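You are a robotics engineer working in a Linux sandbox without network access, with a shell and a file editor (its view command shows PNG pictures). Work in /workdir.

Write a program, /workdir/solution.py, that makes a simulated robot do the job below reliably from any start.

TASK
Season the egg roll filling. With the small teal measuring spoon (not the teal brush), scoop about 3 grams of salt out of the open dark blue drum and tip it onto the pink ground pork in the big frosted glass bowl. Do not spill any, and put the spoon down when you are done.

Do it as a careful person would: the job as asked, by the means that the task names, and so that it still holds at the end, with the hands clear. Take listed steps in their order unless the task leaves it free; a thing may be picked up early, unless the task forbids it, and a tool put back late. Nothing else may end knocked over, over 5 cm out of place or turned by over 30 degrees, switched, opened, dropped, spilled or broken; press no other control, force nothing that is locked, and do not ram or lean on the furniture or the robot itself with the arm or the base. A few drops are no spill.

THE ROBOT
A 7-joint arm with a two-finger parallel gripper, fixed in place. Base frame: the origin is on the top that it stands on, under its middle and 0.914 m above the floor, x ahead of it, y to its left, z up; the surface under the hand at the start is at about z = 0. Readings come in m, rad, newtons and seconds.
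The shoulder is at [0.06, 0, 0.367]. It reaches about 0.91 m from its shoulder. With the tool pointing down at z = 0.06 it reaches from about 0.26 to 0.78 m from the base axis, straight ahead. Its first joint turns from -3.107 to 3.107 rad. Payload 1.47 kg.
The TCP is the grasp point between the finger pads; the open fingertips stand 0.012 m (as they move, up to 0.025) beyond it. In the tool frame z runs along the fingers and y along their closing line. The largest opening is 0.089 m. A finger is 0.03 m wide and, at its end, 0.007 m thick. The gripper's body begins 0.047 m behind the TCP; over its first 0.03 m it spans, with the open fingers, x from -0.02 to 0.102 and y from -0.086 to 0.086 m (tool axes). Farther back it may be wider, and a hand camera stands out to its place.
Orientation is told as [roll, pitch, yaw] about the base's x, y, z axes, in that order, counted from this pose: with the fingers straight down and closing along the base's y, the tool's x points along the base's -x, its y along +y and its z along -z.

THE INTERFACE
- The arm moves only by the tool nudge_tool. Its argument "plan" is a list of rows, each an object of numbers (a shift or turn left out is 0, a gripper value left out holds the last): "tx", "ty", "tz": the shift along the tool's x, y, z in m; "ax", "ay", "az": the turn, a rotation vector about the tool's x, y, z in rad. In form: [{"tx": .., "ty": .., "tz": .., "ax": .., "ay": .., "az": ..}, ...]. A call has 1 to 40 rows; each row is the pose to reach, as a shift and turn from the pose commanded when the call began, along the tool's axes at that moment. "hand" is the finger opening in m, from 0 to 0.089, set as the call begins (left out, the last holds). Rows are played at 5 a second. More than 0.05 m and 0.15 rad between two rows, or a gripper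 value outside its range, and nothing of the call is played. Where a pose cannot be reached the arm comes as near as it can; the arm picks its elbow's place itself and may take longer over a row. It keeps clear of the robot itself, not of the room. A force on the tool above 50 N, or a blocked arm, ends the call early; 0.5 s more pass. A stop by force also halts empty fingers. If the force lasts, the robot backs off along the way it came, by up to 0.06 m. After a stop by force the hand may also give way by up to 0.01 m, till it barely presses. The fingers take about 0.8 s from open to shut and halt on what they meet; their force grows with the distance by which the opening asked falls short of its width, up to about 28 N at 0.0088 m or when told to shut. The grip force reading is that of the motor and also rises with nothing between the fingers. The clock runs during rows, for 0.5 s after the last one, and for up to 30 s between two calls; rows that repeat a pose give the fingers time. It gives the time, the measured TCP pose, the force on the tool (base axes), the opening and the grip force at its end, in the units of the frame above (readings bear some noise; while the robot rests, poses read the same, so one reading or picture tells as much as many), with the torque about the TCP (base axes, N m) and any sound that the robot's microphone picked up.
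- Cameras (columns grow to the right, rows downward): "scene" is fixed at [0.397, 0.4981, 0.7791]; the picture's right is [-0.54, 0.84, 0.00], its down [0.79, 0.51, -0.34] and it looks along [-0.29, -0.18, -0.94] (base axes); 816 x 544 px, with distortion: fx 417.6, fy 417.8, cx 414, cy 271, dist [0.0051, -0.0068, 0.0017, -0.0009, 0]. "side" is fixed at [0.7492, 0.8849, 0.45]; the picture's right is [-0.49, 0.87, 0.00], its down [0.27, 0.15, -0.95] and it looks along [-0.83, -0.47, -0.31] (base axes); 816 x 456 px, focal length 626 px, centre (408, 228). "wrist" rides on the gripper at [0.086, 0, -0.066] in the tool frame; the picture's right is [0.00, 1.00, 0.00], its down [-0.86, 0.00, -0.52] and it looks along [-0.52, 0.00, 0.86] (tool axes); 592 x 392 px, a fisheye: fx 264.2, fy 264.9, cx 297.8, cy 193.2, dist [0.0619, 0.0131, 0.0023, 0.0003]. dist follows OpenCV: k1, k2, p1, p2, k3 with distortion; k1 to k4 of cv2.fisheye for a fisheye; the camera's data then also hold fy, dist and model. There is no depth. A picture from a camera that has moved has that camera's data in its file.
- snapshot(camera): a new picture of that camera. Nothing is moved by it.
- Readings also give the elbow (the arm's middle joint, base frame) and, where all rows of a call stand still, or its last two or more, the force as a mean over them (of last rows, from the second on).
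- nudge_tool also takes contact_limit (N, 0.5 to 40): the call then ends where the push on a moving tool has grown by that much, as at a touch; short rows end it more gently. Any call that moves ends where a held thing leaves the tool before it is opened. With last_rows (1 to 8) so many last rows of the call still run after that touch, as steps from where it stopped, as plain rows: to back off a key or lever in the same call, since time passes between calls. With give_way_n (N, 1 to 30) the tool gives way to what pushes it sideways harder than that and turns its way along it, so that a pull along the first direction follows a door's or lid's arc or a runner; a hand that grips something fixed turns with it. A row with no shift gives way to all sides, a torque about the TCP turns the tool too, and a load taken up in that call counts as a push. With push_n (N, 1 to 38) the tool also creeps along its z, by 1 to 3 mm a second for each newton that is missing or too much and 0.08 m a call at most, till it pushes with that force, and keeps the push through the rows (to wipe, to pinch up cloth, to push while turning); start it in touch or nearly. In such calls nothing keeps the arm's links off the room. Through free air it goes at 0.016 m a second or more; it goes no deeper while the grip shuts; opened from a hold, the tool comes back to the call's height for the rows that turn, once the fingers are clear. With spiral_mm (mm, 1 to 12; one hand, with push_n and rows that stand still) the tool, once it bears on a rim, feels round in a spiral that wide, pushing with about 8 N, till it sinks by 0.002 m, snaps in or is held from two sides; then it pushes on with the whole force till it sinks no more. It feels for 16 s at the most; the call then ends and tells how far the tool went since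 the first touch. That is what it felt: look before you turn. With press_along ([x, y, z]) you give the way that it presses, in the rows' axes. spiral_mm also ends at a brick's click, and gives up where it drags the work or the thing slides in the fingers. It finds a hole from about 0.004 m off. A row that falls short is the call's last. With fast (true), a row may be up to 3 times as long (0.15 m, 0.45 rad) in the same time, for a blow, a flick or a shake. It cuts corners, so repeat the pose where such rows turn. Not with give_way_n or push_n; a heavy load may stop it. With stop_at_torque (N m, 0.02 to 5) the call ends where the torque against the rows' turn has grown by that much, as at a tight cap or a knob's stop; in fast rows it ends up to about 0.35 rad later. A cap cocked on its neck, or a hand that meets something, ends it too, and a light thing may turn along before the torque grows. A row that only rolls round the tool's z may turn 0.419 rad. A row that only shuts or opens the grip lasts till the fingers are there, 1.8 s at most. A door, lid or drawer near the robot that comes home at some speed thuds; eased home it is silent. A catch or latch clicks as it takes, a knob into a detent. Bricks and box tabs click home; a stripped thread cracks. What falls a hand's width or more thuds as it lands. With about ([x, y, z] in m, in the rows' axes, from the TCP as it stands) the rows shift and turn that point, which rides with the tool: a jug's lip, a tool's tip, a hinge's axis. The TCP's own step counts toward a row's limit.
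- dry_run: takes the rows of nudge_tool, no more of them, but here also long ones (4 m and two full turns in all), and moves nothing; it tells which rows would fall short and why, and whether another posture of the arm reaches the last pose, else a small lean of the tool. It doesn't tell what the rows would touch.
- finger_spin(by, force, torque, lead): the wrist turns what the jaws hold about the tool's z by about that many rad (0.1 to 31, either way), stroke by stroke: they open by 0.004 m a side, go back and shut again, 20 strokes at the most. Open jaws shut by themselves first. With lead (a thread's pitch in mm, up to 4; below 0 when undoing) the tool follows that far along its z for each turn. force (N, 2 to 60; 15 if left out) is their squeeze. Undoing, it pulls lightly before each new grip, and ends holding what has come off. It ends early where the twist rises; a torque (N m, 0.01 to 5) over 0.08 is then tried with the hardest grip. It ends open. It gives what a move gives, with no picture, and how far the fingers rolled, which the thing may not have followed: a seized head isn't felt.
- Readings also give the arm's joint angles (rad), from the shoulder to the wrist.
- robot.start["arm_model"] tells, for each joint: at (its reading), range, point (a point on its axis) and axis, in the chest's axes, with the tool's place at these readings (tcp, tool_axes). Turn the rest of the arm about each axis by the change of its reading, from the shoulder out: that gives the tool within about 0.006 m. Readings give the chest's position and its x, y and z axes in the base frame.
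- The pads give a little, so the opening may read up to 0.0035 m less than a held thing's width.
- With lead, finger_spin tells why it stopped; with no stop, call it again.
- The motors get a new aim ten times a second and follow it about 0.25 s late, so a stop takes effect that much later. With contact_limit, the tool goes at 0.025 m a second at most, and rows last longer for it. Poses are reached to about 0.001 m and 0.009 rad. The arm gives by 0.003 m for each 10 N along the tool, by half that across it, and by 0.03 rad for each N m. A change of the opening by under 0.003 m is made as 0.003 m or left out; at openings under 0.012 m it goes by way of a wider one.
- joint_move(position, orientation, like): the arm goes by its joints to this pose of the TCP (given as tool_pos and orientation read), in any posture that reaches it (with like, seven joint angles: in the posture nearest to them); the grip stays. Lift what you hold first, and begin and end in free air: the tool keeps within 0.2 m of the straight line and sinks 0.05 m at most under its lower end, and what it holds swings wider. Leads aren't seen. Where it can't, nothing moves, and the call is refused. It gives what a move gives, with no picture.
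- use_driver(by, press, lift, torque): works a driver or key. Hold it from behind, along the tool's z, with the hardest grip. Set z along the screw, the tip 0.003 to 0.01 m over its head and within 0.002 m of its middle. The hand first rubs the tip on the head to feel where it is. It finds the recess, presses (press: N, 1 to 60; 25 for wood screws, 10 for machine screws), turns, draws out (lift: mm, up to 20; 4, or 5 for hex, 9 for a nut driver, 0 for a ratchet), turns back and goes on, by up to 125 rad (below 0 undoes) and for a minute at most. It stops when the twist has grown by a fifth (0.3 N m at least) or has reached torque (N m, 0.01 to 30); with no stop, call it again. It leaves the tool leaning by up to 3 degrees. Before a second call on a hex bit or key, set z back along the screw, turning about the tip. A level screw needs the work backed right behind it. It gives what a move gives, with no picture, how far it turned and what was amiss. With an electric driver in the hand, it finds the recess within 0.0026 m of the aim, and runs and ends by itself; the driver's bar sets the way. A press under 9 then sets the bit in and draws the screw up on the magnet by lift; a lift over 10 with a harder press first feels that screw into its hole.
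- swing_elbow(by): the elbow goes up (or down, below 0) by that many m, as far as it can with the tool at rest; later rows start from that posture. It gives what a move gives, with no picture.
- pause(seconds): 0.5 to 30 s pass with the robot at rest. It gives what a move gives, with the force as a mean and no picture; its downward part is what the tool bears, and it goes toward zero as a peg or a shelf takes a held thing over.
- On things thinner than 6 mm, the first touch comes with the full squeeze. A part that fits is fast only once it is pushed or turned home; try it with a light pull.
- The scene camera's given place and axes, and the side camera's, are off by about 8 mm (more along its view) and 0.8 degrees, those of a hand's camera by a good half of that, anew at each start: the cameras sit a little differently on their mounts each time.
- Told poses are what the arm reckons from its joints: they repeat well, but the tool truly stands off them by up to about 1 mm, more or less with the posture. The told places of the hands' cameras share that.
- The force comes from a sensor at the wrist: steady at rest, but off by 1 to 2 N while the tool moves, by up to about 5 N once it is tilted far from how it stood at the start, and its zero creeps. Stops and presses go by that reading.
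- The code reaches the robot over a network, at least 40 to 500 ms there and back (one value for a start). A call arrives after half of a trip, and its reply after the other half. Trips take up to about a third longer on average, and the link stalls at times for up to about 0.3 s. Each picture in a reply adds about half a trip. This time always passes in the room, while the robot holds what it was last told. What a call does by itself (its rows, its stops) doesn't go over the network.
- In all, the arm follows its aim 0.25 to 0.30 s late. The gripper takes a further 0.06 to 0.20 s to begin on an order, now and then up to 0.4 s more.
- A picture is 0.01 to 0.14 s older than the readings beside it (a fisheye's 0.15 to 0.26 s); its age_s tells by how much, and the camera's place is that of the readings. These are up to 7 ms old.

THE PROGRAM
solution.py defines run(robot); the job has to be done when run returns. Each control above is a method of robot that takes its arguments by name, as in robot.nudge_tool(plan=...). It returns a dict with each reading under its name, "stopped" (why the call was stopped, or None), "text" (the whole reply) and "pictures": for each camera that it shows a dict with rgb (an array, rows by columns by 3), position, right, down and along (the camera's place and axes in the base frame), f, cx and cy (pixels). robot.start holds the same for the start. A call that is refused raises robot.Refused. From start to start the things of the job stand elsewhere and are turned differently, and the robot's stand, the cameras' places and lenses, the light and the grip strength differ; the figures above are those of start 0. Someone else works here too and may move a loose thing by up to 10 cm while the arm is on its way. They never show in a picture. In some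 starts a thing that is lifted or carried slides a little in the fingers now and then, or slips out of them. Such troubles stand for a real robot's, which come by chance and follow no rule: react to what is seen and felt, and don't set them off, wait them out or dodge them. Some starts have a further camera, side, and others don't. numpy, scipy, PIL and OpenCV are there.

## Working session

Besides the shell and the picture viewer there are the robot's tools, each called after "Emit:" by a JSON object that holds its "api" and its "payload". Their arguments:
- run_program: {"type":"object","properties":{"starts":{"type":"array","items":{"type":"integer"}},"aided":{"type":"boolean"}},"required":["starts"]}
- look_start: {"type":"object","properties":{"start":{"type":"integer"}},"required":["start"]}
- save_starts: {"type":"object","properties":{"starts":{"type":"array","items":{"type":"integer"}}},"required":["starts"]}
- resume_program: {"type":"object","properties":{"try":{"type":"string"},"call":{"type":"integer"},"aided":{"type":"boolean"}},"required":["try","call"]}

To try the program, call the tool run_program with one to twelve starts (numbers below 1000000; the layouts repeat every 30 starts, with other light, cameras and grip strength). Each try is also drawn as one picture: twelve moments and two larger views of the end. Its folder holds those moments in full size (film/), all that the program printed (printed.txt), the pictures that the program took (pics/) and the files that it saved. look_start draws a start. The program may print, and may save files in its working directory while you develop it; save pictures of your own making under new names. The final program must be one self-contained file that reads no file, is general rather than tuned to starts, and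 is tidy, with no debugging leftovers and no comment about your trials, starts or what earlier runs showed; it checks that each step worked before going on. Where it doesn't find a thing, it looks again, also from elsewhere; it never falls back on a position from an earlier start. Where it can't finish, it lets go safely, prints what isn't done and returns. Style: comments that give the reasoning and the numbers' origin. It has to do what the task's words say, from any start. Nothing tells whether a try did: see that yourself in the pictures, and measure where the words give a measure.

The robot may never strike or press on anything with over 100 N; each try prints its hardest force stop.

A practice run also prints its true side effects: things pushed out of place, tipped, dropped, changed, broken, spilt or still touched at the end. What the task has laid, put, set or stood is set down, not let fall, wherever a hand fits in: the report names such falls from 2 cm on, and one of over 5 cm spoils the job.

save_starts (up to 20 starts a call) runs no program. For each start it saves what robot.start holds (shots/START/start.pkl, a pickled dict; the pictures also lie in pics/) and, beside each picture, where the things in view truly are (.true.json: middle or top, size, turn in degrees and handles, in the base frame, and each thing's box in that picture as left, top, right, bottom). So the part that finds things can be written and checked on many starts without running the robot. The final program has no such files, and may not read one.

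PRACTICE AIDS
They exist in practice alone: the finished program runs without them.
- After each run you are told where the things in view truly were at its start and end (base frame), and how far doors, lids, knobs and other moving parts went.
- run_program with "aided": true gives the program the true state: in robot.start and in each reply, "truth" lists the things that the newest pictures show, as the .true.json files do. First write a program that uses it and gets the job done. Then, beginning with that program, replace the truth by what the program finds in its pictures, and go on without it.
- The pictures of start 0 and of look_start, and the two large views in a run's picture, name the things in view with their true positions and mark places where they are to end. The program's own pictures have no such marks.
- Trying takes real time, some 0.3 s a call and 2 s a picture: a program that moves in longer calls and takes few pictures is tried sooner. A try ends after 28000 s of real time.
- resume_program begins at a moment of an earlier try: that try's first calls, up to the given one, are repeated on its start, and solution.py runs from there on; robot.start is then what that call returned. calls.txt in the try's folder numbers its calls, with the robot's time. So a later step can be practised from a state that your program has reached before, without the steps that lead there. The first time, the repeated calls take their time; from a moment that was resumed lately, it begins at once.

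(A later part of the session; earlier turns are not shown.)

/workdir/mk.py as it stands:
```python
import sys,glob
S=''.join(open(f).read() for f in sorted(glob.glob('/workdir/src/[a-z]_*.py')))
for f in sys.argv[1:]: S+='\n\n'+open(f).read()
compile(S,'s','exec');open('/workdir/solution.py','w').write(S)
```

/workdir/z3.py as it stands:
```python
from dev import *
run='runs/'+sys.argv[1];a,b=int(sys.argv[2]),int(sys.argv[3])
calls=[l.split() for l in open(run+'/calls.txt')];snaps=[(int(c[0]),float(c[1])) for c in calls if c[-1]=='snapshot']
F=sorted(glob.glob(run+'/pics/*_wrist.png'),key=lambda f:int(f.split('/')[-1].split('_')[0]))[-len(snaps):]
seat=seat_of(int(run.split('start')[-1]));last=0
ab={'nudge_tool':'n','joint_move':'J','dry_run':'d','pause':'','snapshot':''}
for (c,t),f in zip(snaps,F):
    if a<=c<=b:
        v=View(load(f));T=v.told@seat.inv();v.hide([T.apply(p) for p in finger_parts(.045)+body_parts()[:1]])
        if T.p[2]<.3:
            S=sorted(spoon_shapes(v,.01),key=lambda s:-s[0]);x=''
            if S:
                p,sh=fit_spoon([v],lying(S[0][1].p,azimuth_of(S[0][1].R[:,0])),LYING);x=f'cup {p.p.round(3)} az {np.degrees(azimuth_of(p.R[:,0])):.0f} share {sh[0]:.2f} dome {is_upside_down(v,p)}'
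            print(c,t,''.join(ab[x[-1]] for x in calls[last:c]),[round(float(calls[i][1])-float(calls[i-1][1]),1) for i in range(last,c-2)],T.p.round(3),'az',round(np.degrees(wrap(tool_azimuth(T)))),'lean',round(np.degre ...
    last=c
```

Emit:
{"api": "run_program", "payload": {"starts": [197,198,199,200,201,202,204,205]}}

```text
start 197: the program crashed; ended at 114 s after 56 calls; force stops 0; side effects: none; picture: runs/063_start197/film.png
truly, at the start (base frame, m): teal measuring spoon middle [0.336, 0.306, 0.003], turned 74.0 degrees; salt drum middle [0.474, 0.177, 0.064], turned -45.0 degrees; frosted glass bowl middle [0.457, 0.499, 0.078], turned -45.0 degrees; egg roll middle [0.419, -0.036, 0.018], turned 51.0 degrees; egg roll middle [0.387, -0.005, 0.018], turned 48.0 degrees; egg roll middle [0.355, 0.027, 0.018], turned 45.0 degrees; steel tray middle [0.389, -0.007, 0.009], turned -45.0 degrees; egg roll middle [0.323, 0.059, 0.018], turned 42.0 degrees; egg middle [0.692, 0.054, 0.025], turned -56.0 degrees; egg middle [0.735, 0.013, 0.025], turned -88.0 degrees; white plate middle [0.745, 0.059, 0.012], turned -45.0 degrees; kitchen scale middle [0.651, -0.226, 0.009], turned -45.0 degrees; egg roll wrapper middle [0.179, 0.187, 0.002], its own corners [[0.051, 0.182, 0.002], [0.181, 0.061, 0.001], [0.303, 0.191, 0.002], [0.173, 0.312, 0.002]], 100% lying open; egg roll wrapper middle [0.175, 0.185, 0.004], its own corners [[0.048, 0.176, 0.004], [0.182, 0.059, 0.004], [0.3, 0.193, 0.004], [0.165, 0.31, 0.004]], 100% lying open; egg roll wrapper middle [0.177, 0.19, 0.005], its own corners [[0.049, 0.201, 0.003], [0.163, 0.065, 0.005], [0.301, 0.179, 0.005], [0.186, 0.315, 0.004]], 100% lying open; egg roll wrapper middle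 [0.175, 0.188, 0.001], its own corners [[0.047, 0.19, 0.001], [0.171, 0.061, 0.001], [0.3, 0.185, 0.001], [0.176, 0.313, 0.001]], 100% lying open
truly, at the end (base frame, m): teal measuring spoon middle [0.322, 0.308, 0.003], turned 47.0 degrees; salt drum middle [0.474, 0.177, 0.064], turned -45.0 degrees; frosted glass bowl middle [0.457, 0.499, 0.078], turned -45.0 degrees; teal pastry brush middle [0.162, 0.391, 0.062], turned 64.0 degrees; brush cup middle [0.155, 0.375, 0.038], turned -45.0 degrees; egg roll wrapper middle [0.177, 0.19, 0.005], its own corners [[0.049, 0.201, 0.003], [0.163, 0.065, 0.005], [0.301, 0.179, 0.005], [0.186, 0.315, 0.004]], 100% lying open; egg roll wrapper middle [0.179, 0.187, 0.002], its own corners [[0.051, 0.182, 0.002], [0.181, 0.061, 0.001], [0.303, 0.191, 0.002], [0.173, 0.312, 0.002]], 100% lying open; egg roll wrapper middle [0.174, 0.19, 0.003], its own corners [[0.046, 0.197, 0.002], [0.165, 0.064, 0.002], [0.298, 0.183, 0.003], [0.179, 0.316, 0.002]], 100% lying open; egg roll wrapper middle [0.175, 0.188, 0.001], its own corners [[0.047, 0.19, 0.001], [0.171, 0.061, 0.001], [0.3, 0.185, 0.001], [0.176, 0.313, 0.001]], 100% lying open; egg roll wrapper middle [0.175, 0.185, 0.004], its own corners [[0.048, 0.176, 0.004], [0.182, 0.059, 0.004], [0.3, 0.193, 0.004], [0.165, 0.31, 0.004]], 100% lying open; egg roll middle [0.323, 0.059, 0.018], turned 42.0 degrees; carrot piece middle [0.281, 0.563, 0.02], turned 55.0 degrees; carrot piece middle [0.31, 0.573, 0.023], turned -25.0 degrees; onion piece middle [0.386, 0.559, 0.022], turned -15.0 degrees; egg roll middle [0.355, 0.027, 0.018], turned 45.0 degrees; cutting board middle [0.503, 0.535, 0.008], turned -36.0 degrees
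td -0.0 shut 13.4 Traceback (most recent call last):
  File "<frozen runpy>", line 203, in _run_module_as_main
  File "<frozen runpy>", line 88, in _run_code
  File "solution.py", line 1776, in run
    j.survey();j.take_spoon();j.setbacks=1
               ~~~~~~~~~~~~^^
  File "solution.py", line 1488, in take_spoon
    self.make_room(skip)
    ~~~~~~~~~~~~~~^^^^^^
  File "solution.py", line 1509, in make_room
    if self.pick(plan):
       ~~~~~~~~~^^^^^^
  File "solution.py", line 1398, in pick
    self.back_out()
    ~~~~~~~~~~~~~^^
  File "solution.py", line 1191, in back_out
    self.go([self.arm.pose.shifted(0.02 * UP), self.way_out], step=0.015)
    ~~~~~~~^^^^^^^^^^^^^^^^^^^^^^^^^^^^^^^^^^^^^^^^^^^^^^^^^^^^^^^^^^^^^^
  File "solution.py", line 1170, in go
    self.check_hold(stopped)
    ~~~~~~~~~~~~~~~^^^^^^^^^
  File "solution.py", line 1180, in check_hold
    raise Lost("the spoon slipped out of the fingers" + contents)
<run_path>.Lost: the spoon slipped out of the fingers

start 198: the program ran to its end; ended at 388 s after 197 calls; force stops 0; side effects: none; picture: runs/063_start198/film.png
truly, at the start (base frame, m): teal measuring spoon middle [0.298, 0.339, 0.003], turned -62.0 degrees; salt drum middle [0.474, 0.177, 0.064], turned -45.0 degrees; frosted glass bowl middle [0.457, 0.499, 0.078], turned -45.0 degrees; egg roll middle [0.387, -0.005, 0.018], turned 48.0 degrees; egg roll middle [0.355, 0.027, 0.018], turned 45.0 degrees; egg roll middle [0.419, -0.036, 0.018], turned 51.0 degrees; egg roll middle [0.323, 0.059, 0.018], turned 42.0 degrees; steel tray middle [0.389, -0.007, 0.009], turned -45.0 degrees; egg middle [0.692, 0.054, 0.025], turned -56.0 degrees; egg middle [0.735, 0.013, 0.025], turned -88.0 degrees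; white plate middle [0.745, 0.059, 0.012], turned -45.0 degrees; egg roll wrapper middle [0.177, 0.19, 0.005], its own corners [[0.049, 0.201, 0.003], [0.163, 0.065, 0.005], [0.301, 0.179, 0.005], [0.186, 0.315, 0.004]], 100% lying open; egg roll wrapper middle [0.179, 0.187, 0.002], its own corners [[0.051, 0.182, 0.002], [0.181, 0.061, 0.001], [0.303, 0.191, 0.002], [0.173, 0.312, 0.002]], 100% lying open; egg roll wrapper middle [0.175, 0.185, 0.004], its own corners [[0.048, 0.176, 0.004], [0.182, 0.059, 0.004], [0.3, 0.193, 0.004], [0.165, 0.31, 0.004]], 100% lying open; egg roll wrapper middle [0.175, 0.188, 0.001], its own corners [[0.047, 0.19, 0.001], [0.171, 0.061, 0.001], [0.3, 0.185, 0.001], [0.176, 0.313, 0.001]], 100% lying open; egg roll wrapper middle [0.174, 0.19, 0.003], its own corners [[0.046, 0.197, 0.002], [0.165, 0.064, 0.002], [0.298, 0.183, 0.003], [0.179, 0.316, 0.002]], 100% lying open
truly, at the end (base frame, m): teal measuring spoon middle [0.583, 0.119, 0.003], turned -119.0 degrees; salt drum middle [0.474, 0.177, 0.064], turned -45.0 degrees; frosted glass bowl middle [0.457, 0.499, 0.078], turned -45.0 degrees; egg middle [0.692, 0.054, 0.025], turned -56.0 degrees; egg roll middle [0.419, -0.036, 0.018], turned 51.0 degrees; egg roll middle [0.387, -0.005, 0.018], turned 48.0 degrees; egg roll middle [0.355, 0.027, 0.018], turned 45.0 degrees; egg middle [0.735, 0.013, 0.025], turned -88.0 degrees; steel tray middle [0.389, -0.007, 0.009], turned -45.0 degrees; egg roll middle [0.323, 0.059, 0.018], turned 42.0 degrees; white plate middle [0.745, 0.059, 0.012], turned -45.0 degrees
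td 0.1 shut 15.2 td -4.6 163 dome [0, 0, 0]
184 pick 0.05 [  0.  20. -10.] td -0.6 shut 13.6 dome 0 True td 1.2 moved 53
239 pick 0.07 [0. 0. 0.] td 0.1 shut 15.6 dome 0 True td 0.0 moved 25
290 slide lean 55 want 30 shut 0.0 td 0.9 moved 30
325 pick 0.03 [180.   0. -10.] td -0.7 shut 12.8 dome 1 True td 1.3 moved 405
371 dome [0, 0, 0]

start 199: the program ran to its end; ended at 301 s after 163 calls; force stops 0; side effects: measuring spoon tipped; picture: runs/063_start199/film.png
truly, at the start (base frame, m): teal measuring spoon middle [0.056, 0.424, 0.003], turned 88.0 degrees; salt drum middle [0.26, 0.46, 0.064], turned 0.0 degrees; frosted glass bowl middle [0.02, 0.676, 0.078], turned 0.0 degrees; egg roll middle [0.237, 0.27, 0.018], turned 87.0 degrees; egg roll middle [0.282, 0.27, 0.018], turned 90.0 degrees; egg roll middle [0.327, 0.27, 0.018], turned 93.0 degrees; steel tray middle [0.33, 0.27, 0.009], turned 0.0 degrees; egg roll middle [0.372, 0.27, 0.018], turned 96.0 degrees; egg roll wrapper middle [0.041, 0.26, 0.005], its own corners [[-0.057, 0.177, 0.003], [0.12, 0.161, 0.005], [0.136, 0.339, 0.005], [-0.041, 0.355, 0.004]], 100% lying open; egg roll wrapper middle [0.043, 0.255, 0.004], its own corners [[-0.04, 0.158, 0.004], [0.137, 0.17, 0.004], [0.126, 0.348, 0.004], [-0.052, 0.336, 0.004]], 100% lying open; egg roll wrapper middle [0.044, 0.259, 0.002], its own corners [[-0.043, 0.165, 0.002], [0.135, 0.171, 0.001], [0.13, 0.349, 0.002], [-0.048, 0.343, 0.002]], 100% lying open; egg roll wrapper middle [0.038, 0.258, 0.003], its own corners [[-0.056, 0.172, 0.002], [0.121, 0.162, 0.002], [0.132, 0.34, 0.003], [-0.046, 0.35, 0.002]], 100% lying open; teal pastry brush middle [-0.112, 0.391, 0.062], turned 109.0 degrees; brush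 cup middle [-0.105, 0.375, 0.038], turned 0.0 degrees; egg middle [0.502, 0.527, 0.025], turned -11.0 degrees
truly, at the end (base frame, m): teal measuring spoon middle [0.416, 0.761, 0.007], turned 156.0 degrees; salt drum middle [0.26, 0.46, 0.064], turned 0.0 degrees; frosted glass bowl middle [0.02, 0.676, 0.078], turned 0.0 degrees; egg middle [0.502, 0.527, 0.025], turned -11.0 degrees; egg middle [0.561, 0.529, 0.025], turned -43.0 degrees; white plate middle [0.535, 0.568, 0.012], turned 0.0 degrees; garlic powder jar middle [0.285, 0.815, 0.056], turned 15.0 degrees
td -0.6 shut 11.9 td -0.4 td -0.8 shut 16.6 td 2.0 226 dome [1, 1, 1]
EXC AttributeError("'NoneType' object has no attribute 'task'")
254 slide lean 55 want 30 shut 0.0 td 8.6 moved 27
EXC AttributeError("'NoneType' object has no attribute 'task'")
EXC AttributeError("'NoneType' object has no attribute 'task'")
289 dome [1, 1, 1]

start 200: the program crashed; ended at 316 s after 118 calls; force stops 0; side effects: none; picture: runs/063_start200/film.png
truly, at the start (base frame, m): teal measuring spoon middle [0.35, 0.352, 0.003], turned 160.0 degrees; salt drum middle [0.474, 0.177, 0.064], turned -45.0 degrees; frosted glass bowl middle [0.457, 0.499, 0.078], turned -45.0 degrees; cornstarch lid middle [-0.034, 0.383, 0.148], turned -45.0 degrees; teal pastry brush middle [0.162, 0.391, 0.062], turned 64.0 degrees; oyster sauce cap middle [-0.16, 0.513, 0.29], turned 67.0 degrees; cornstarch canister middle [-0.034, 0.383, 0.076], turned -45.0 degrees; brush cup middle [0.155, 0.375, 0.038], turned -45.0 degrees; big fluted bowl middle [0.116, 0.607, 0.054], turned -45.0 degrees; oyster sauce bottle middle [-0.16, 0.513, 0.147], turned 67.0 degrees; carrot piece middle [0.281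, 0.563, 0.02], turned 55.0 degrees; carrot piece middle [0.31, 0.573, 0.023], turned -25.0 degrees; egg roll wrapper middle [0.177, 0.19, 0.005], its own corners [[0.049, 0.201, 0.003], [0.163, 0.065, 0.005], [0.301, 0.179, 0.005], [0.186, 0.315, 0.004]], 100% lying open; egg roll wrapper middle [0.174, 0.19, 0.003], its own corners [[0.046, 0.197, 0.002], [0.165, 0.064, 0.002], [0.298, 0.183, 0.003], [0.179, 0.316, 0.002]], 100% lying open; egg roll wrapper middle [0.175, 0.185, 0.004], its own corners [[0.048, 0.176, 0.004], [0.182, 0.059, 0.004], [0.3, 0.193, 0.004], [0.165, 0.31, 0.004]], 100% lying open; egg roll wrapper middle [0.175, 0.188, 0.001], its own corners [[0.047, 0.19, 0.001], [0.171, 0.061, 0.001], [0.3, 0.185, 0.001], [0.176, 0.313, 0.001]], 100% lying open
truly, at the end (base frame, m): teal measuring spoon middle [0.35, 0.352, 0.003], turned 160.0 degrees; salt drum middle [0.474, 0.177, 0.064], turned -45.0 degrees; frosted glass bowl middle [0.457, 0.499, 0.078], turned -45.0 degrees; egg roll middle [0.323, 0.059, 0.018], turned 42.0 degrees; teal pastry brush middle [0.162, 0.391, 0.062], turned 64.0 degrees; egg roll wrapper middle [0.177, 0.19, 0.005], its own corners [[0.049, 0.201, 0.003], [0.163, 0.065, 0.005], [0.301, 0.179, 0.005], [0.186, 0.315, 0.004]], 100% lying open; egg roll wrapper middle [0.179, 0.187, 0.002], its own corners [[0.051, 0.182, 0.002], [0.181, 0.061, 0.001], [0.303, 0.191, 0.002], [0.173, 0.312, 0.002]], 100% lying open; egg roll wrapper middle [0.174, 0.19, 0.003], its own corners [[0.046, 0.197, 0.002], [0.165, 0.064, 0.002], [0.298, 0.183, 0.003], [0.179, 0.316, 0.002]], 100% lying open; brush cup middle [0.155, 0.375, 0.038], turned -45.0 degrees; egg roll wrapper middle [0.175, 0.185, 0.004], its own corners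 [[0.048, 0.176, 0.004], [0.182, 0.059, 0.004], [0.3, 0.193, 0.004], [0.165, 0.31, 0.004]], 100% lying open; egg roll wrapper middle [0.175, 0.188, 0.001], its own corners [[0.047, 0.19, 0.001], [0.171, 0.061, 0.001], [0.3, 0.185, 0.001], [0.176, 0.313, 0.001]], 100% lying open; egg roll middle [0.355, 0.027, 0.018], turned 45.0 degrees; onion piece middle [0.386, 0.559, 0.022], turned -15.0 degrees; cutting board middle [0.503, 0.535, 0.008], turned -36.0 degrees; carrot piece middle [0.31, 0.573, 0.023], turned -25.0 degrees; egg roll middle [0.387, -0.005, 0.018], turned 48.0 degrees
truly, parts that move: gas can cover turns from 0 (shut) to 100 (open) degrees: -0 at the start, -0 to -0 on the way, -0 at the end
shut 0.0 Traceback (most recent call last):
  File "<frozen runpy>", line 203, in _run_module_as_main
  File "<frozen runpy>", line 88, in _run_code
  File "solution.py", line 1776, in run
    j.survey();j.take_spoon();j.setbacks=1
               ~~~~~~~~~~~~^^
  File "solution.py", line 1488, in take_spoon
    self.make_room(skip)
    ~~~~~~~~~~~~~~^^^^^^
  File "solution.py", line 1503, in make_room
    return self.slide(plan)
           ~~~~~~~~~~^^^^^^
  File "solution.py", line 1412, in slide
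    self.go([hover.shifted(seen.p - self.spoon.p)], contact_limit=GUARD)
    ~~~~~~~^^^^^^^^^^^^^^^^^^^^^^^^^^^^^^^^^^^^^^^^^^^^^^^^^^^^^^^^^^^^^
  File "solution.py", line 1174, in go
    raise Trouble("the arm fell short of its way")
<run_path>.Trouble: the arm fell short of its way

start 201: the program ran to its end; ended at 378 s after 194 calls; force stops 0; side effects: measuring spoon tipped; picture: runs/063_start201/film.png
truly, at the start (base frame, m): teal measuring spoon middle [0.306, 0.333, 0.003], turned -130.0 degrees; salt drum middle [0.509, 0.142, 0.064], turned -45.0 degrees; frosted glass bowl middle [0.492, 0.464, 0.078], turned -45.0 degrees; egg roll middle [0.39, -0.008, 0.018], turned 45.0 degrees; egg roll middle [0.422, -0.04, 0.018], turned 48.0 degrees; egg roll middle [0.358, 0.024, 0.018], turned 42.0 degrees; egg roll middle [0.454, -0.072, 0.018], turned 51.0 degrees; steel tray middle [0.424, -0.042, 0.009], turned -45.0 degrees; egg middle [0.727, 0.018, 0.025], turned -56.0 degrees; egg roll wrapper middle [0.212, 0.155, 0.005], its own corners [[0.085, 0.166, 0.003], [0.199, 0.029, 0.005], [0.336, 0.143, 0.005], [0.222, 0.28, 0.004]], 100% lying open; egg roll wrapper middle [0.211, 0.15, 0.004], its own corners [[0.084, 0.14, 0.004], [0.217, 0.024, 0.004], [0.335, 0.158, 0.004], [0.201, 0.275, 0.004]], 100% lying open; egg roll wrapper middle [0.214, 0.152, 0.002], its own corners [[0.086, 0.147, 0.002], [0.216, 0.025, 0.001], [0.339, 0.155, 0.002], [0.209, 0.277, 0.002]], 100% lying open; egg roll wrapper middle [0.209, 0.155, 0.003], its own corners [[0.081, 0.161, 0.002], [0.2, 0.029, 0.002], [0.334, 0.148, 0.003], [0.214, 0.28, 0.002]], 100% lying open; egg roll wrapper middle [0.211, 0.152, 0.001], its own corners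 [[0.083, 0.154, 0.001], [0.206, 0.026, 0.001], [0.335, 0.149, 0.001], [0.212, 0.278, 0.001]], 100% lying open
truly, at the end (base frame, m): teal measuring spoon middle [0.796, 0.238, 0.007], turned -100.0 degrees; salt drum middle [0.509, 0.142, 0.064], turned -45.0 degrees; frosted glass bowl middle [0.492, 0.464, 0.078], turned -45.0 degrees; garlic powder jar middle [0.778, 0.375, 0.056], turned -30.0 degrees; egg middle [0.727, 0.018, 0.025], turned -56.0 degrees; white plate middle [0.78, 0.024, 0.012], turned -45.0 degrees; egg middle [0.771, -0.023, 0.025], turned -88.0 degrees
td -0.5 shut 13.1 td -0.6 td -0.4 shut 16.3 td 1.7 245 dome [1, 1, 1]
EXC AttributeError("'NoneType' object has no attribute 'task'")
EXC AttributeError("'NoneType' object has no attribute 'task'")
277 pick 0.07 [ 0. 40.  0.] td -0.7 shut 13.4 dome 1 True td -0.5 moved 12
334 slide lean 55 want 30 shut 0.0 td 8.4 moved 28
359 dome [1, 1, 1]

start 202: the program ran to its end; ended at 229 s after 120 calls; force stops 0; side effects: none; picture: runs/063_start202/film.png
truly, at the start (base frame, m): teal measuring spoon middle [0.027, 0.447, 0.003], turned -1.0 degrees; salt drum middle [0.26, 0.46, 0.064], turned 0.0 degrees; frosted glass bowl middle [0.02, 0.676, 0.078], turned 0.0 degrees; teal pastry brush middle [-0.112, 0.391, 0.062], turned 109.0 degrees; brush cup middle [-0.105, 0.375, 0.038], turned 0.0 degrees; egg roll wrapper middle [0.041, 0.26, 0.005], its own corners [[-0.057, 0.177, 0.003], [0.12, 0.161, 0.005], [0.136, 0.339, 0.005], [-0.041, 0.355, 0.004]], 100% lying open; egg roll wrapper middle [0.038, 0.258, 0.003], its own corners [[-0.056, 0.172, 0.002], [0.121, 0.162, 0.002], [0.132, 0.34, 0.003], [-0.046, 0.35, 0.002]], 100% lying open; egg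 roll wrapper middle [0.043, 0.255, 0.004], its own corners [[-0.04, 0.158, 0.004], [0.137, 0.17, 0.004], [0.126, 0.348, 0.004], [-0.052, 0.336, 0.004]], 100% lying open; egg roll wrapper middle [0.044, 0.259, 0.002], its own corners [[-0.043, 0.165, 0.002], [0.135, 0.171, 0.001], [0.13, 0.349, 0.002], [-0.048, 0.343, 0.002]], 100% lying open; egg roll wrapper middle [0.041, 0.257, 0.001], its own corners [[-0.051, 0.168, 0.001], [0.128, 0.164, 0.001], [0.132, 0.343, 0.001], [-0.047, 0.346, 0.001]], 100% lying open; egg roll middle [0.237, 0.27, 0.018], turned 87.0 degrees; cornstarch lid middle [-0.245, 0.247, 0.148], turned 0.0 degrees; carrot piece middle [-0.149, 0.597, 0.02], turned 100.0 degrees; carrot piece middle [-0.136, 0.624, 0.023], turned 20.0 degrees; egg roll middle [0.282, 0.27, 0.018], turned 90.0 degrees; cornstarch canister middle [-0.245, 0.247, 0.076], turned 0.0 degrees
truly, at the end (base frame, m): teal measuring spoon middle [0.129, 0.496, 0.003], turned -174.0 degrees; salt drum middle [0.26, 0.46, 0.064], turned 0.0 degrees; frosted glass bowl middle [0.02, 0.676, 0.078], turned 0.0 degrees; egg roll middle [0.237, 0.27, 0.018], turned 87.0 degrees; egg roll middle [0.282, 0.27, 0.018], turned 90.0 degrees; egg roll middle [0.327, 0.27, 0.018], turned 93.0 degrees; steel tray middle [0.33, 0.27, 0.009], turned 0.0 degrees; egg roll middle [0.372, 0.27, 0.018], turned 96.0 degrees; egg roll wrapper middle [0.041, 0.26, 0.005], its own corners [[-0.057, 0.177, 0.003], [0.12, 0.161, 0.005], [0.136, 0.339, 0.005], [-0.041, 0.355, 0.004]], 100% lying open; egg roll wrapper middle [0.043, 0.255, 0.004], its own corners [[-0.04, 0.158, 0.004], [0.137, 0.17, 0.004], [0.126, 0.348, 0.004], [-0.052, 0.336, 0.004]], 100% lying open; egg roll wrapper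 middle [0.044, 0.259, 0.002], its own corners [[-0.043, 0.165, 0.002], [0.135, 0.171, 0.001], [0.13, 0.349, 0.002], [-0.048, 0.343, 0.002]], 100% lying open; egg roll wrapper middle [0.038, 0.258, 0.003], its own corners [[-0.056, 0.172, 0.002], [0.121, 0.162, 0.002], [0.132, 0.34, 0.003], [-0.046, 0.35, 0.002]], 100% lying open; egg roll wrapper middle [0.041, 0.257, 0.001], its own corners [[-0.051, 0.168, 0.001], [0.128, 0.164, 0.001], [0.132, 0.343, 0.001], [-0.047, 0.346, 0.001]], 100% lying open; teal pastry brush middle [-0.112, 0.391, 0.062], turned 109.0 degrees
td -0.2 shut 16.0 td 0.8 178 dome [0, 0, 0]
EXC AttributeError("'NoneType' object has no attribute 'task'")
EXC AttributeError("'NoneType' object has no attribute 'task'")
EXC AttributeError("'NoneType' object has no attribute 'task'")
EXC AttributeError("'NoneType' object has no attribute 'task'")
215 dome [0, 0, 0]

start 204: the program crashed; ended at 130 s after 56 calls; force stops 0; side effects: measuring spoon tipped; picture: runs/063_start204/film.png
truly, at the start (base frame, m): teal measuring spoon middle [0.263, 0.307, 0.003], turned -51.0 degrees; salt drum middle [0.474, 0.177, 0.064], turned -45.0 degrees; frosted glass bowl middle [0.457, 0.499, 0.078], turned -45.0 degrees; teal pastry brush middle [0.162, 0.391, 0.062], turned 64.0 degrees; cutting board middle [0.503, 0.535, 0.008], turned -36.0 degrees; brush cup middle [0.155, 0.375, 0.038], turned -45.0 degrees; carrot piece middle [0.31, 0.573, 0.023], turned -25.0 degrees
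truly, at the end (base frame, m): teal measuring spoon middle [0.29, 0.325, 0.007], turned -28.0 degrees; salt drum middle [0.474, 0.177, 0.064], turned -45.0 degrees; frosted glass bowl middle [0.457, 0.499, 0.078], turned -45.0 degrees; egg roll wrapper middle [0.177, 0.19, 0.005], its own corners [[0.049, 0.201, 0.003], [0.163, 0.065, 0.005], [0.301, 0.179, 0.005], [0.186, 0.315, 0.004]], 100% lying open; teal pastry brush middle [0.162, 0.391, 0.062], turned 64.0 degrees; egg roll wrapper middle [0.179, 0.187, 0.002], its own corners [[0.051, 0.182, 0.002], [0.181, 0.061, 0.001], [0.303, 0.191, 0.002], [0.173, 0.312, 0.002]], 100% lying open; egg roll wrapper middle [0.174, 0.19, 0.003], its own corners [[0.046, 0.197, 0.002], [0.165, 0.064, 0.002], [0.298, 0.183, 0.003], [0.179, 0.316, 0.002]], 100% lying open; egg roll wrapper middle [0.175, 0.185, 0.004], its own corners [[0.048, 0.176, 0.004], [0.182, 0.059, 0.004], [0.3, 0.193, 0.004], [0.165, 0.31, 0.004]], 100% lying open; brush cup middle [0.155, 0.375, 0.038], turned -45.0 degrees; egg roll middle [0.323, 0.059, 0.018], turned 42.0 degrees; egg roll middle [0.355, 0.027, 0.018], turned 45.0 degrees; carrot piece middle [0.281, 0.563, 0.02], turned 55.0 degrees; egg roll middle [0.387, -0.005, 0.018], turned 48.0 degrees; carrot piece middle [0.31, 0.573, 0.023], turned -25.0 degrees; steel tray middle [0.389, -0.007, 0.009], turned -45.0 degrees; cornstarch lid middle [-0.034, 0.383, 0.148], turned -45.0 degrees
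td -0.3 shut 16.0 Traceback (most recent call last):
  File "<frozen runpy>", line 203, in _run_module_as_main
  File "<frozen runpy>", line 88, in _run_code
  File "solution.py", line 1776, in run
    j.survey();j.take_spoon();j.setbacks=1
               ~~~~~~~~~~~~^^
  File "solution.py", line 1481, in take_spoon
    if self.pick(plan):
       ~~~~~~~~~^^^^^^
  File "solution.py", line 1398, in pick
    self.back_out()
    ~~~~~~~~~~~~~^^
  File "solution.py", line 1191, in back_out
    self.go([self.arm.pose.shifted(0.02 * UP), self.way_out], step=0.015)
    ~~~~~~~^^^^^^^^^^^^^^^^^^^^^^^^^^^^^^^^^^^^^^^^^^^^^^^^^^^^^^^^^^^^^^
  File "solution.py", line 1170, in go
    self.check_hold(stopped)
    ~~~~~~~~~~~~~~~^^^^^^^^^
  File "solution.py", line 1180, in check_hold
    raise Lost("the spoon slipped out of the fingers" + contents)
<run_path>.Lost: the spoon slipped out of the fingers

start 205: the program ran to its end; ended at 449 s after 218 calls; force stops 0; side effects: none; picture: runs/063_start205/film.png
truly, at the start (base frame, m): teal measuring spoon middle [0.394, 0.254, 0.003], turned 42.0 degrees; salt drum middle [0.474, 0.177, 0.064], turned -45.0 degrees; frosted glass bowl middle [0.457, 0.499, 0.078], turned -45.0 degrees; teal pastry brush middle [0.162, 0.391, 0.062], turned 64.0 degrees; cornstarch lid middle [-0.034, 0.383, 0.148], turned -45.0 degrees; brush cup middle [0.155, 0.375, 0.038], turned -45.0 degrees; egg roll wrapper middle [0.177, 0.19, 0.005], its own corners [[0.049, 0.201, 0.003], [0.163, 0.065, 0.005], [0.301, 0.179, 0.005], [0.186, 0.315, 0.004]], 100% lying open; egg roll wrapper middle [0.174, 0.19, 0.003], its own corners [[0.046, 0.197, 0.002], [0.165, 0.064, 0.002], [0.298, 0.183, 0.003], [0.179, 0.316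, 0.002]], 100% lying open; egg roll wrapper middle [0.175, 0.185, 0.004], its own corners [[0.048, 0.176, 0.004], [0.182, 0.059, 0.004], [0.3, 0.193, 0.004], [0.165, 0.31, 0.004]], 100% lying open; egg roll wrapper middle [0.179, 0.187, 0.002], its own corners [[0.051, 0.182, 0.002], [0.181, 0.061, 0.001], [0.303, 0.191, 0.002], [0.173, 0.312, 0.002]], 100% lying open; egg roll wrapper middle [0.175, 0.188, 0.001], its own corners [[0.047, 0.19, 0.001], [0.171, 0.061, 0.001], [0.3, 0.185, 0.001], [0.176, 0.313, 0.001]], 100% lying open; cornstarch canister middle [-0.034, 0.383, 0.076], turned -45.0 degrees; carrot piece middle [0.281, 0.563, 0.02], turned 55.0 degrees; carrot piece middle [0.31, 0.573, 0.023], turned -25.0 degrees; egg roll middle [0.323, 0.059, 0.018], turned 42.0 degrees; oyster sauce cap middle [-0.16, 0.513, 0.29], turned 67.0 degrees
truly, at the end (base frame, m): teal measuring spoon middle [0.347, 0.261, 0.003], turned 172.0 degrees; salt drum middle [0.474, 0.177, 0.064], turned -45.0 degrees; frosted glass bowl middle [0.457, 0.499, 0.078], turned -45.0 degrees; egg roll middle [0.323, 0.059, 0.018], turned 42.0 degrees; egg roll middle [0.355, 0.027, 0.018], turned 45.0 degrees; egg roll middle [0.387, -0.005, 0.018], turned 48.0 degrees; egg roll wrapper middle [0.177, 0.19, 0.005], its own corners [[0.049, 0.201, 0.003], [0.163, 0.065, 0.005], [0.301, 0.179, 0.005], [0.186, 0.315, 0.004]], 100% lying open; egg roll wrapper middle [0.175, 0.185, 0.004], its own corners [[0.048, 0.176, 0.004], [0.182, 0.059, 0.004], [0.3, 0.193, 0.004], [0.165, 0.31, 0.004]], 100% lying open; egg roll wrapper middle [0.179, 0.187, 0.002], its own corners [[0.051, 0.182, 0.002], [0.181, 0.061, 0.001], [0.303, 0.191, 0.002], [0.173, 0.312, 0.002]], 100% lying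 open; egg roll wrapper middle [0.175, 0.188, 0.001], its own corners [[0.047, 0.19, 0.001], [0.171, 0.061, 0.001], [0.3, 0.185, 0.001], [0.176, 0.313, 0.001]], 100% lying open; steel tray middle [0.389, -0.007, 0.009], turned -45.0 degrees; egg roll middle [0.419, -0.036, 0.018], turned 51.0 degrees; teal pastry brush middle [0.162, 0.391, 0.062], turned 64.0 degrees; brush cup middle [0.155, 0.375, 0.038], turned -45.0 degrees
truly, parts that move: kitchen scale tare button slides from 0 (shut) to 2 (open) mm: -0 at the start, -0 to -0 on the way, -0 at the end
td 0.4 shut 30.8 td 0.7 td -0.1 shut 16.4 td 1.9 226 dome [0, 0, 0]
249 pick 0.03 [180. -35.   0.] td -0.1 shut 12.0 dome 1 True td -0.2 moved 80
304 slide lean 42 want 30 shut 0.0 td 0.3 moved 32
337 pick 0.07 [180. -20.   0.] td -0.1 shut 14.8 dome 0 True td -0.2 moved 24
386 pick 0.05 [180.   0.   0.] td -0.0 shut 14.4 dome 0 True td -0.1 moved 1
432 dome [0, 0, 0]
```

```bash
cd /workdir; python mk.py; for s in 197 204; do paste <(head -58 runs/059_start$s/calls.txt) <(head -58 runs/063_start$s/calls.txt) | tail -22; done; paste <(head -125 runs/059_start200/calls.txt) <(head -125 runs/063_start200/calls.txt) | tail -90
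```

```text
37 59.5 s snapshot	37 59.2 s snapshot
38 60.7 s nudge_tool	38 60.6 s nudge_tool
39 61.8 s pause	39 61.7 s pause
40 62.0 s snapshot	40 61.8 s snapshot
41 85.3 s nudge_tool	41 86.4 s nudge_tool
42 87.7 s nudge_tool	42 89.2 s nudge_tool
43 90.4 s joint_move	43 91.9 s joint_move
44 90.5 s dry_run	44 92.0 s dry_run
45 92.6 s nudge_tool	45 94.1 s nudge_tool
46 93.8 s pause	46 95.2 s pause
47 93.9 s snapshot	47 95.3 s snapshot
48 96.1 s nudge_tool	48 97.6 s nudge_tool
49 101.6 s nudge_tool	49 103.1 s nudge_tool
50 102.8 s pause	50 104.2 s pause
51 102.9 s snapshot	51 104.4 s snapshot
52 103.9 s nudge_tool	52 105.4 s nudge_tool
53 107.6 s nudge_tool	53 109.1 s nudge_tool
54 108.8 s nudge_tool	54 110.0 s nudge_tool
55 110.9 s nudge_tool	55 112.1 s nudge_tool
56 113.8 s nudge_tool	56 113.8 s nudge_tool
57 116.6 s dry_run	
58 116.8 s dry_run	
37 70.7 s snapshot	37 70.4 s snapshot
38 72.3 s nudge_tool	38 72.0 s nudge_tool
39 73.7 s pause	39 73.4 s pause
40 74.0 s snapshot	40 73.8 s snapshot
41 98.6 s nudge_tool	41 99.0 s nudge_tool
42 100.0 s nudge_tool	42 100.5 s nudge_tool
43 104.1 s joint_move	43 104.5 s joint_move
44 104.5 s dry_run	44 104.9 s dry_run
45 106.8 s nudge_tool	45 107.3 s nudge_tool
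46 108.2 s pause	46 108.7 s pause
47 108.6 s snapshot	47 109.0 s snapshot
48 111.2 s nudge_tool	48 111.6 s nudge_tool
49 116.3 s nudge_tool	49 116.7 s nudge_tool
50 117.7 s pause	50 118.0 s pause
51 118.1 s snapshot	51 118.4 s snapshot
52 119.4 s nudge_tool	52 119.7 s nudge_tool
53 123.2 s nudge_tool	53 123.7 s nudge_tool
54 124.3 s nudge_tool	54 124.8 s nudge_tool
55 126.7 s nudge_tool	55 127.2 s nudge_tool
56 129.6 s nudge_tool	56 129.6 s nudge_tool
57 130.9 s pause	
58 131.3 s snapshot	
36 60.7 s pause	36 58.1 s pause
37 60.8 s snapshot	37 58.3 s snapshot
38 61.9 s nudge_tool	38 59.4 s nudge_tool
39 63.1 s pause	39 60.5 s pause
40 63.2 s snapshot	40 60.6 s snapshot
41 80.9 s nudge_tool	41 77.5 s nudge_tool
42 83.3 s joint_move	42 79.8 s joint_move
43 84.4 s pause	43 81.0 s pause
44 84.5 s snapshot	44 81.1 s snapshot
45 85.8 s nudge_tool	45 82.3 s nudge_tool
46 86.9 s pause	46 83.5 s pause
47 87.1 s snapshot	47 83.6 s snapshot
48 88.2 s nudge_tool	48 84.7 s nudge_tool
49 89.3 s pause	49 85.8 s pause
50 89.4 s snapshot	50 86.0 s snapshot
51 110.2 s nudge_tool	51 108.9 s nudge_tool
52 111.8 s joint_move	52 110.5 s joint_move
53 113.0 s pause	53 111.6 s pause
54 113.1 s snapshot	54 111.7 s snapshot
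55 114.2 s nudge_tool	55 113.0 s nudge_tool
56 115.3 s pause	56 114.1 s pause
57 115.5 s snapshot	57 114.2 s snapshot
58 116.6 s nudge_tool	58 115.4 s nudge_tool
59 117.7 s pause	59 116.5 s pause
60 117.8 s snapshot	60 116.6 s snapshot
61 139.8 s nudge_tool	61 137.9 s nudge_tool
62 142.2 s joint_move	62 139.8 s joint_move
63 143.3 s pause	63 140.9 s pause
64 143.5 s snapshot	64 141.0 s snapshot
65 144.6 s nudge_tool	65 143.3 s nudge_tool
66 145.7 s pause	66 144.5 s pause
67 145.8 s snapshot	67 144.6 s snapshot
68 147.1 s nudge_tool	68 145.7 s nudge_tool
69 148.2 s pause	69 146.8 s pause
70 148.3 s snapshot	70 146.9 s snapshot
71 179.8 s nudge_tool	71 169.2 s nudge_tool
72 183.4 s nudge_tool	72 171.9 s joint_move
73 186.3 s joint_move	73 173.1 s pause
74 186.4 s dry_run	74 173.2 s snapshot
75 188.6 s nudge_tool	75 174.3 s nudge_tool
76 189.7 s pause	76 175.4 s pause
77 189.9 s snapshot	77 175.6 s snapshot
78 192.2 s nudge_tool	78 176.7 s nudge_tool
79 198.5 s nudge_tool	79 177.8 s pause
80 202.2 s nudge_tool	80 177.9 s snapshot
81 206.6 s nudge_tool	81 199.8 s nudge_tool
82 209.3 s nudge_tool	82 202.1 s joint_move
83 211.3 s nudge_tool	83 203.2 s pause
84 212.4 s pause	84 203.3 s snapshot
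85 212.6 s snapshot	85 205.3 s nudge_tool
86 214.5 s nudge_tool	86 206.4 s pause
87 217.7 s nudge_tool	87 206.5 s snapshot
88 221.5 s joint_move	88 207.8 s nudge_tool
89 221.6 s dry_run	89 208.9 s pause
90 223.6 s nudge_tool	90 209.0 s snapshot
91 224.8 s pause	91 231.3 s joint_move
92 224.9 s snapshot	92 232.5 s pause
93 227.1 s nudge_tool	93 232.6 s snapshot
94 231.9 s nudge_tool	94 233.7 s nudge_tool
95 233.0 s pause	95 234.8 s pause
96 233.2 s snapshot	96 235.0 s snapshot
97 234.1 s nudge_tool	97 236.2 s nudge_tool
98 237.8 s nudge_tool	98 237.3 s pause
99 238.8 s nudge_tool	99 237.5 s snapshot
100 240.9 s nudge_tool	100 259.1 s nudge_tool
101 243.6 s nudge_tool	101 262.1 s joint_move
102 246.8 s dry_run	102 263.3 s pause
103 249.6 s nudge_tool	103 263.4 s snapshot
104 254.4 s nudge_tool	104 264.7 s nudge_tool
105 258.1 s nudge_tool	105 265.8 s pause
106 260.0 s nudge_tool	106 265.9 s snapshot
107 262.6 s nudge_tool	107 267.8 s nudge_tool
108 264.7 s nudge_tool	108 268.9 s pause
109 265.8 s pause	109 269.1 s snapshot
110 265.9 s snapshot	110 301.4 s nudge_tool
111 267.7 s nudge_tool	111 304.5 s nudge_tool
112 270.4 s nudge_tool	112 307.4 s joint_move
113 272.0 s joint_move	113 307.5 s dry_run
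114 272.2 s dry_run	114 309.6 s nudge_tool
115 275.2 s nudge_tool	115 310.8 s pause
116 276.3 s pause	116 310.9 s snapshot
117 276.4 s snapshot	117 313.2 s nudge_tool
118 278.6 s nudge_tool	118 315.6 s nudge_tool
119 283.5 s nudge_tool	
120 284.6 s pause	
121 284.8 s snapshot	
122 285.7 s nudge_tool	
123 289.4 s nudge_tool	
124 290.3 s nudge_tool	
125 292.4 s nudge_tool	
```

```bash
cd /workdir; for r in 059_start193 059_start196 060_start212 060_start214 060_start216 060_start217 060_start218 061_start221 061_start228; do echo "== $r $(tail -1 runs/$r/calls.txt)"; python z3.py $r 40 900 2>&1 | grep -E "share (0.[789]|1.0)" | awk '{printf "%s:%s ", $2, ($NF=="True"?"D":"u")}'; echo; done
```

```text
== 059_start193 145 330.9 s nudge_tool
100.9:u 122.2:u 142.8:u 174.0:u 222.1:u 233.3:u 242.1:u 326.0:u 
== 059_start196 268 629.6 s nudge_tool
110.7:u 120.4:u 164.5:u 178.5:u 187.6:u 289.8:u 302.2:u 311.3:u 358.1:D 402.3:u 424.5:u 436.2:u 483.0:u 497.0:u 506.2:u 624.8:u 
== 060_start212 237 617.6 s nudge_tool
112.1:u 139.5:u 210.1:u 228.7:u 499.4:u 512.8:u 611.7:u 
== 060_start214 167 362.7 s nudge_tool
91.4:u 177.6:u 358.5:u 
== 060_start216 373 820.9 s nudge_tool
265.8:u 287.6:u 297.9:u 393.9:u 403.9:u 573.9:u 666.5:u 816.6:u 
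== 060_start217 202 470.0 s nudge_tool
165.7:u 222.0:u 232.7:u 256.7:u 268.2:u 292.5:u 304.1:u 
== 060_start218 203 428.0 s nudge_tool
94.5:u 103.1:u 123.1:D 138.8:D 224.9:u 267.1:u 280.4:u 288.9:u 303.9:u 315.2:u 323.8:u 374.2:D 423.4:u 
== 061_start221 202 444.8 s nudge_tool
99.6:u 108.4:u 257.5:u 297.5:u 308.3:u 332.6:u 344.4:u 353.1:u 439.9:u 
== 061_start228 140 345.5 s nudge_tool
110.6:u 119.9:u 143.8:u 159.7:u 209.3:u 222.9:u 232.3:u 340.4:u 
```

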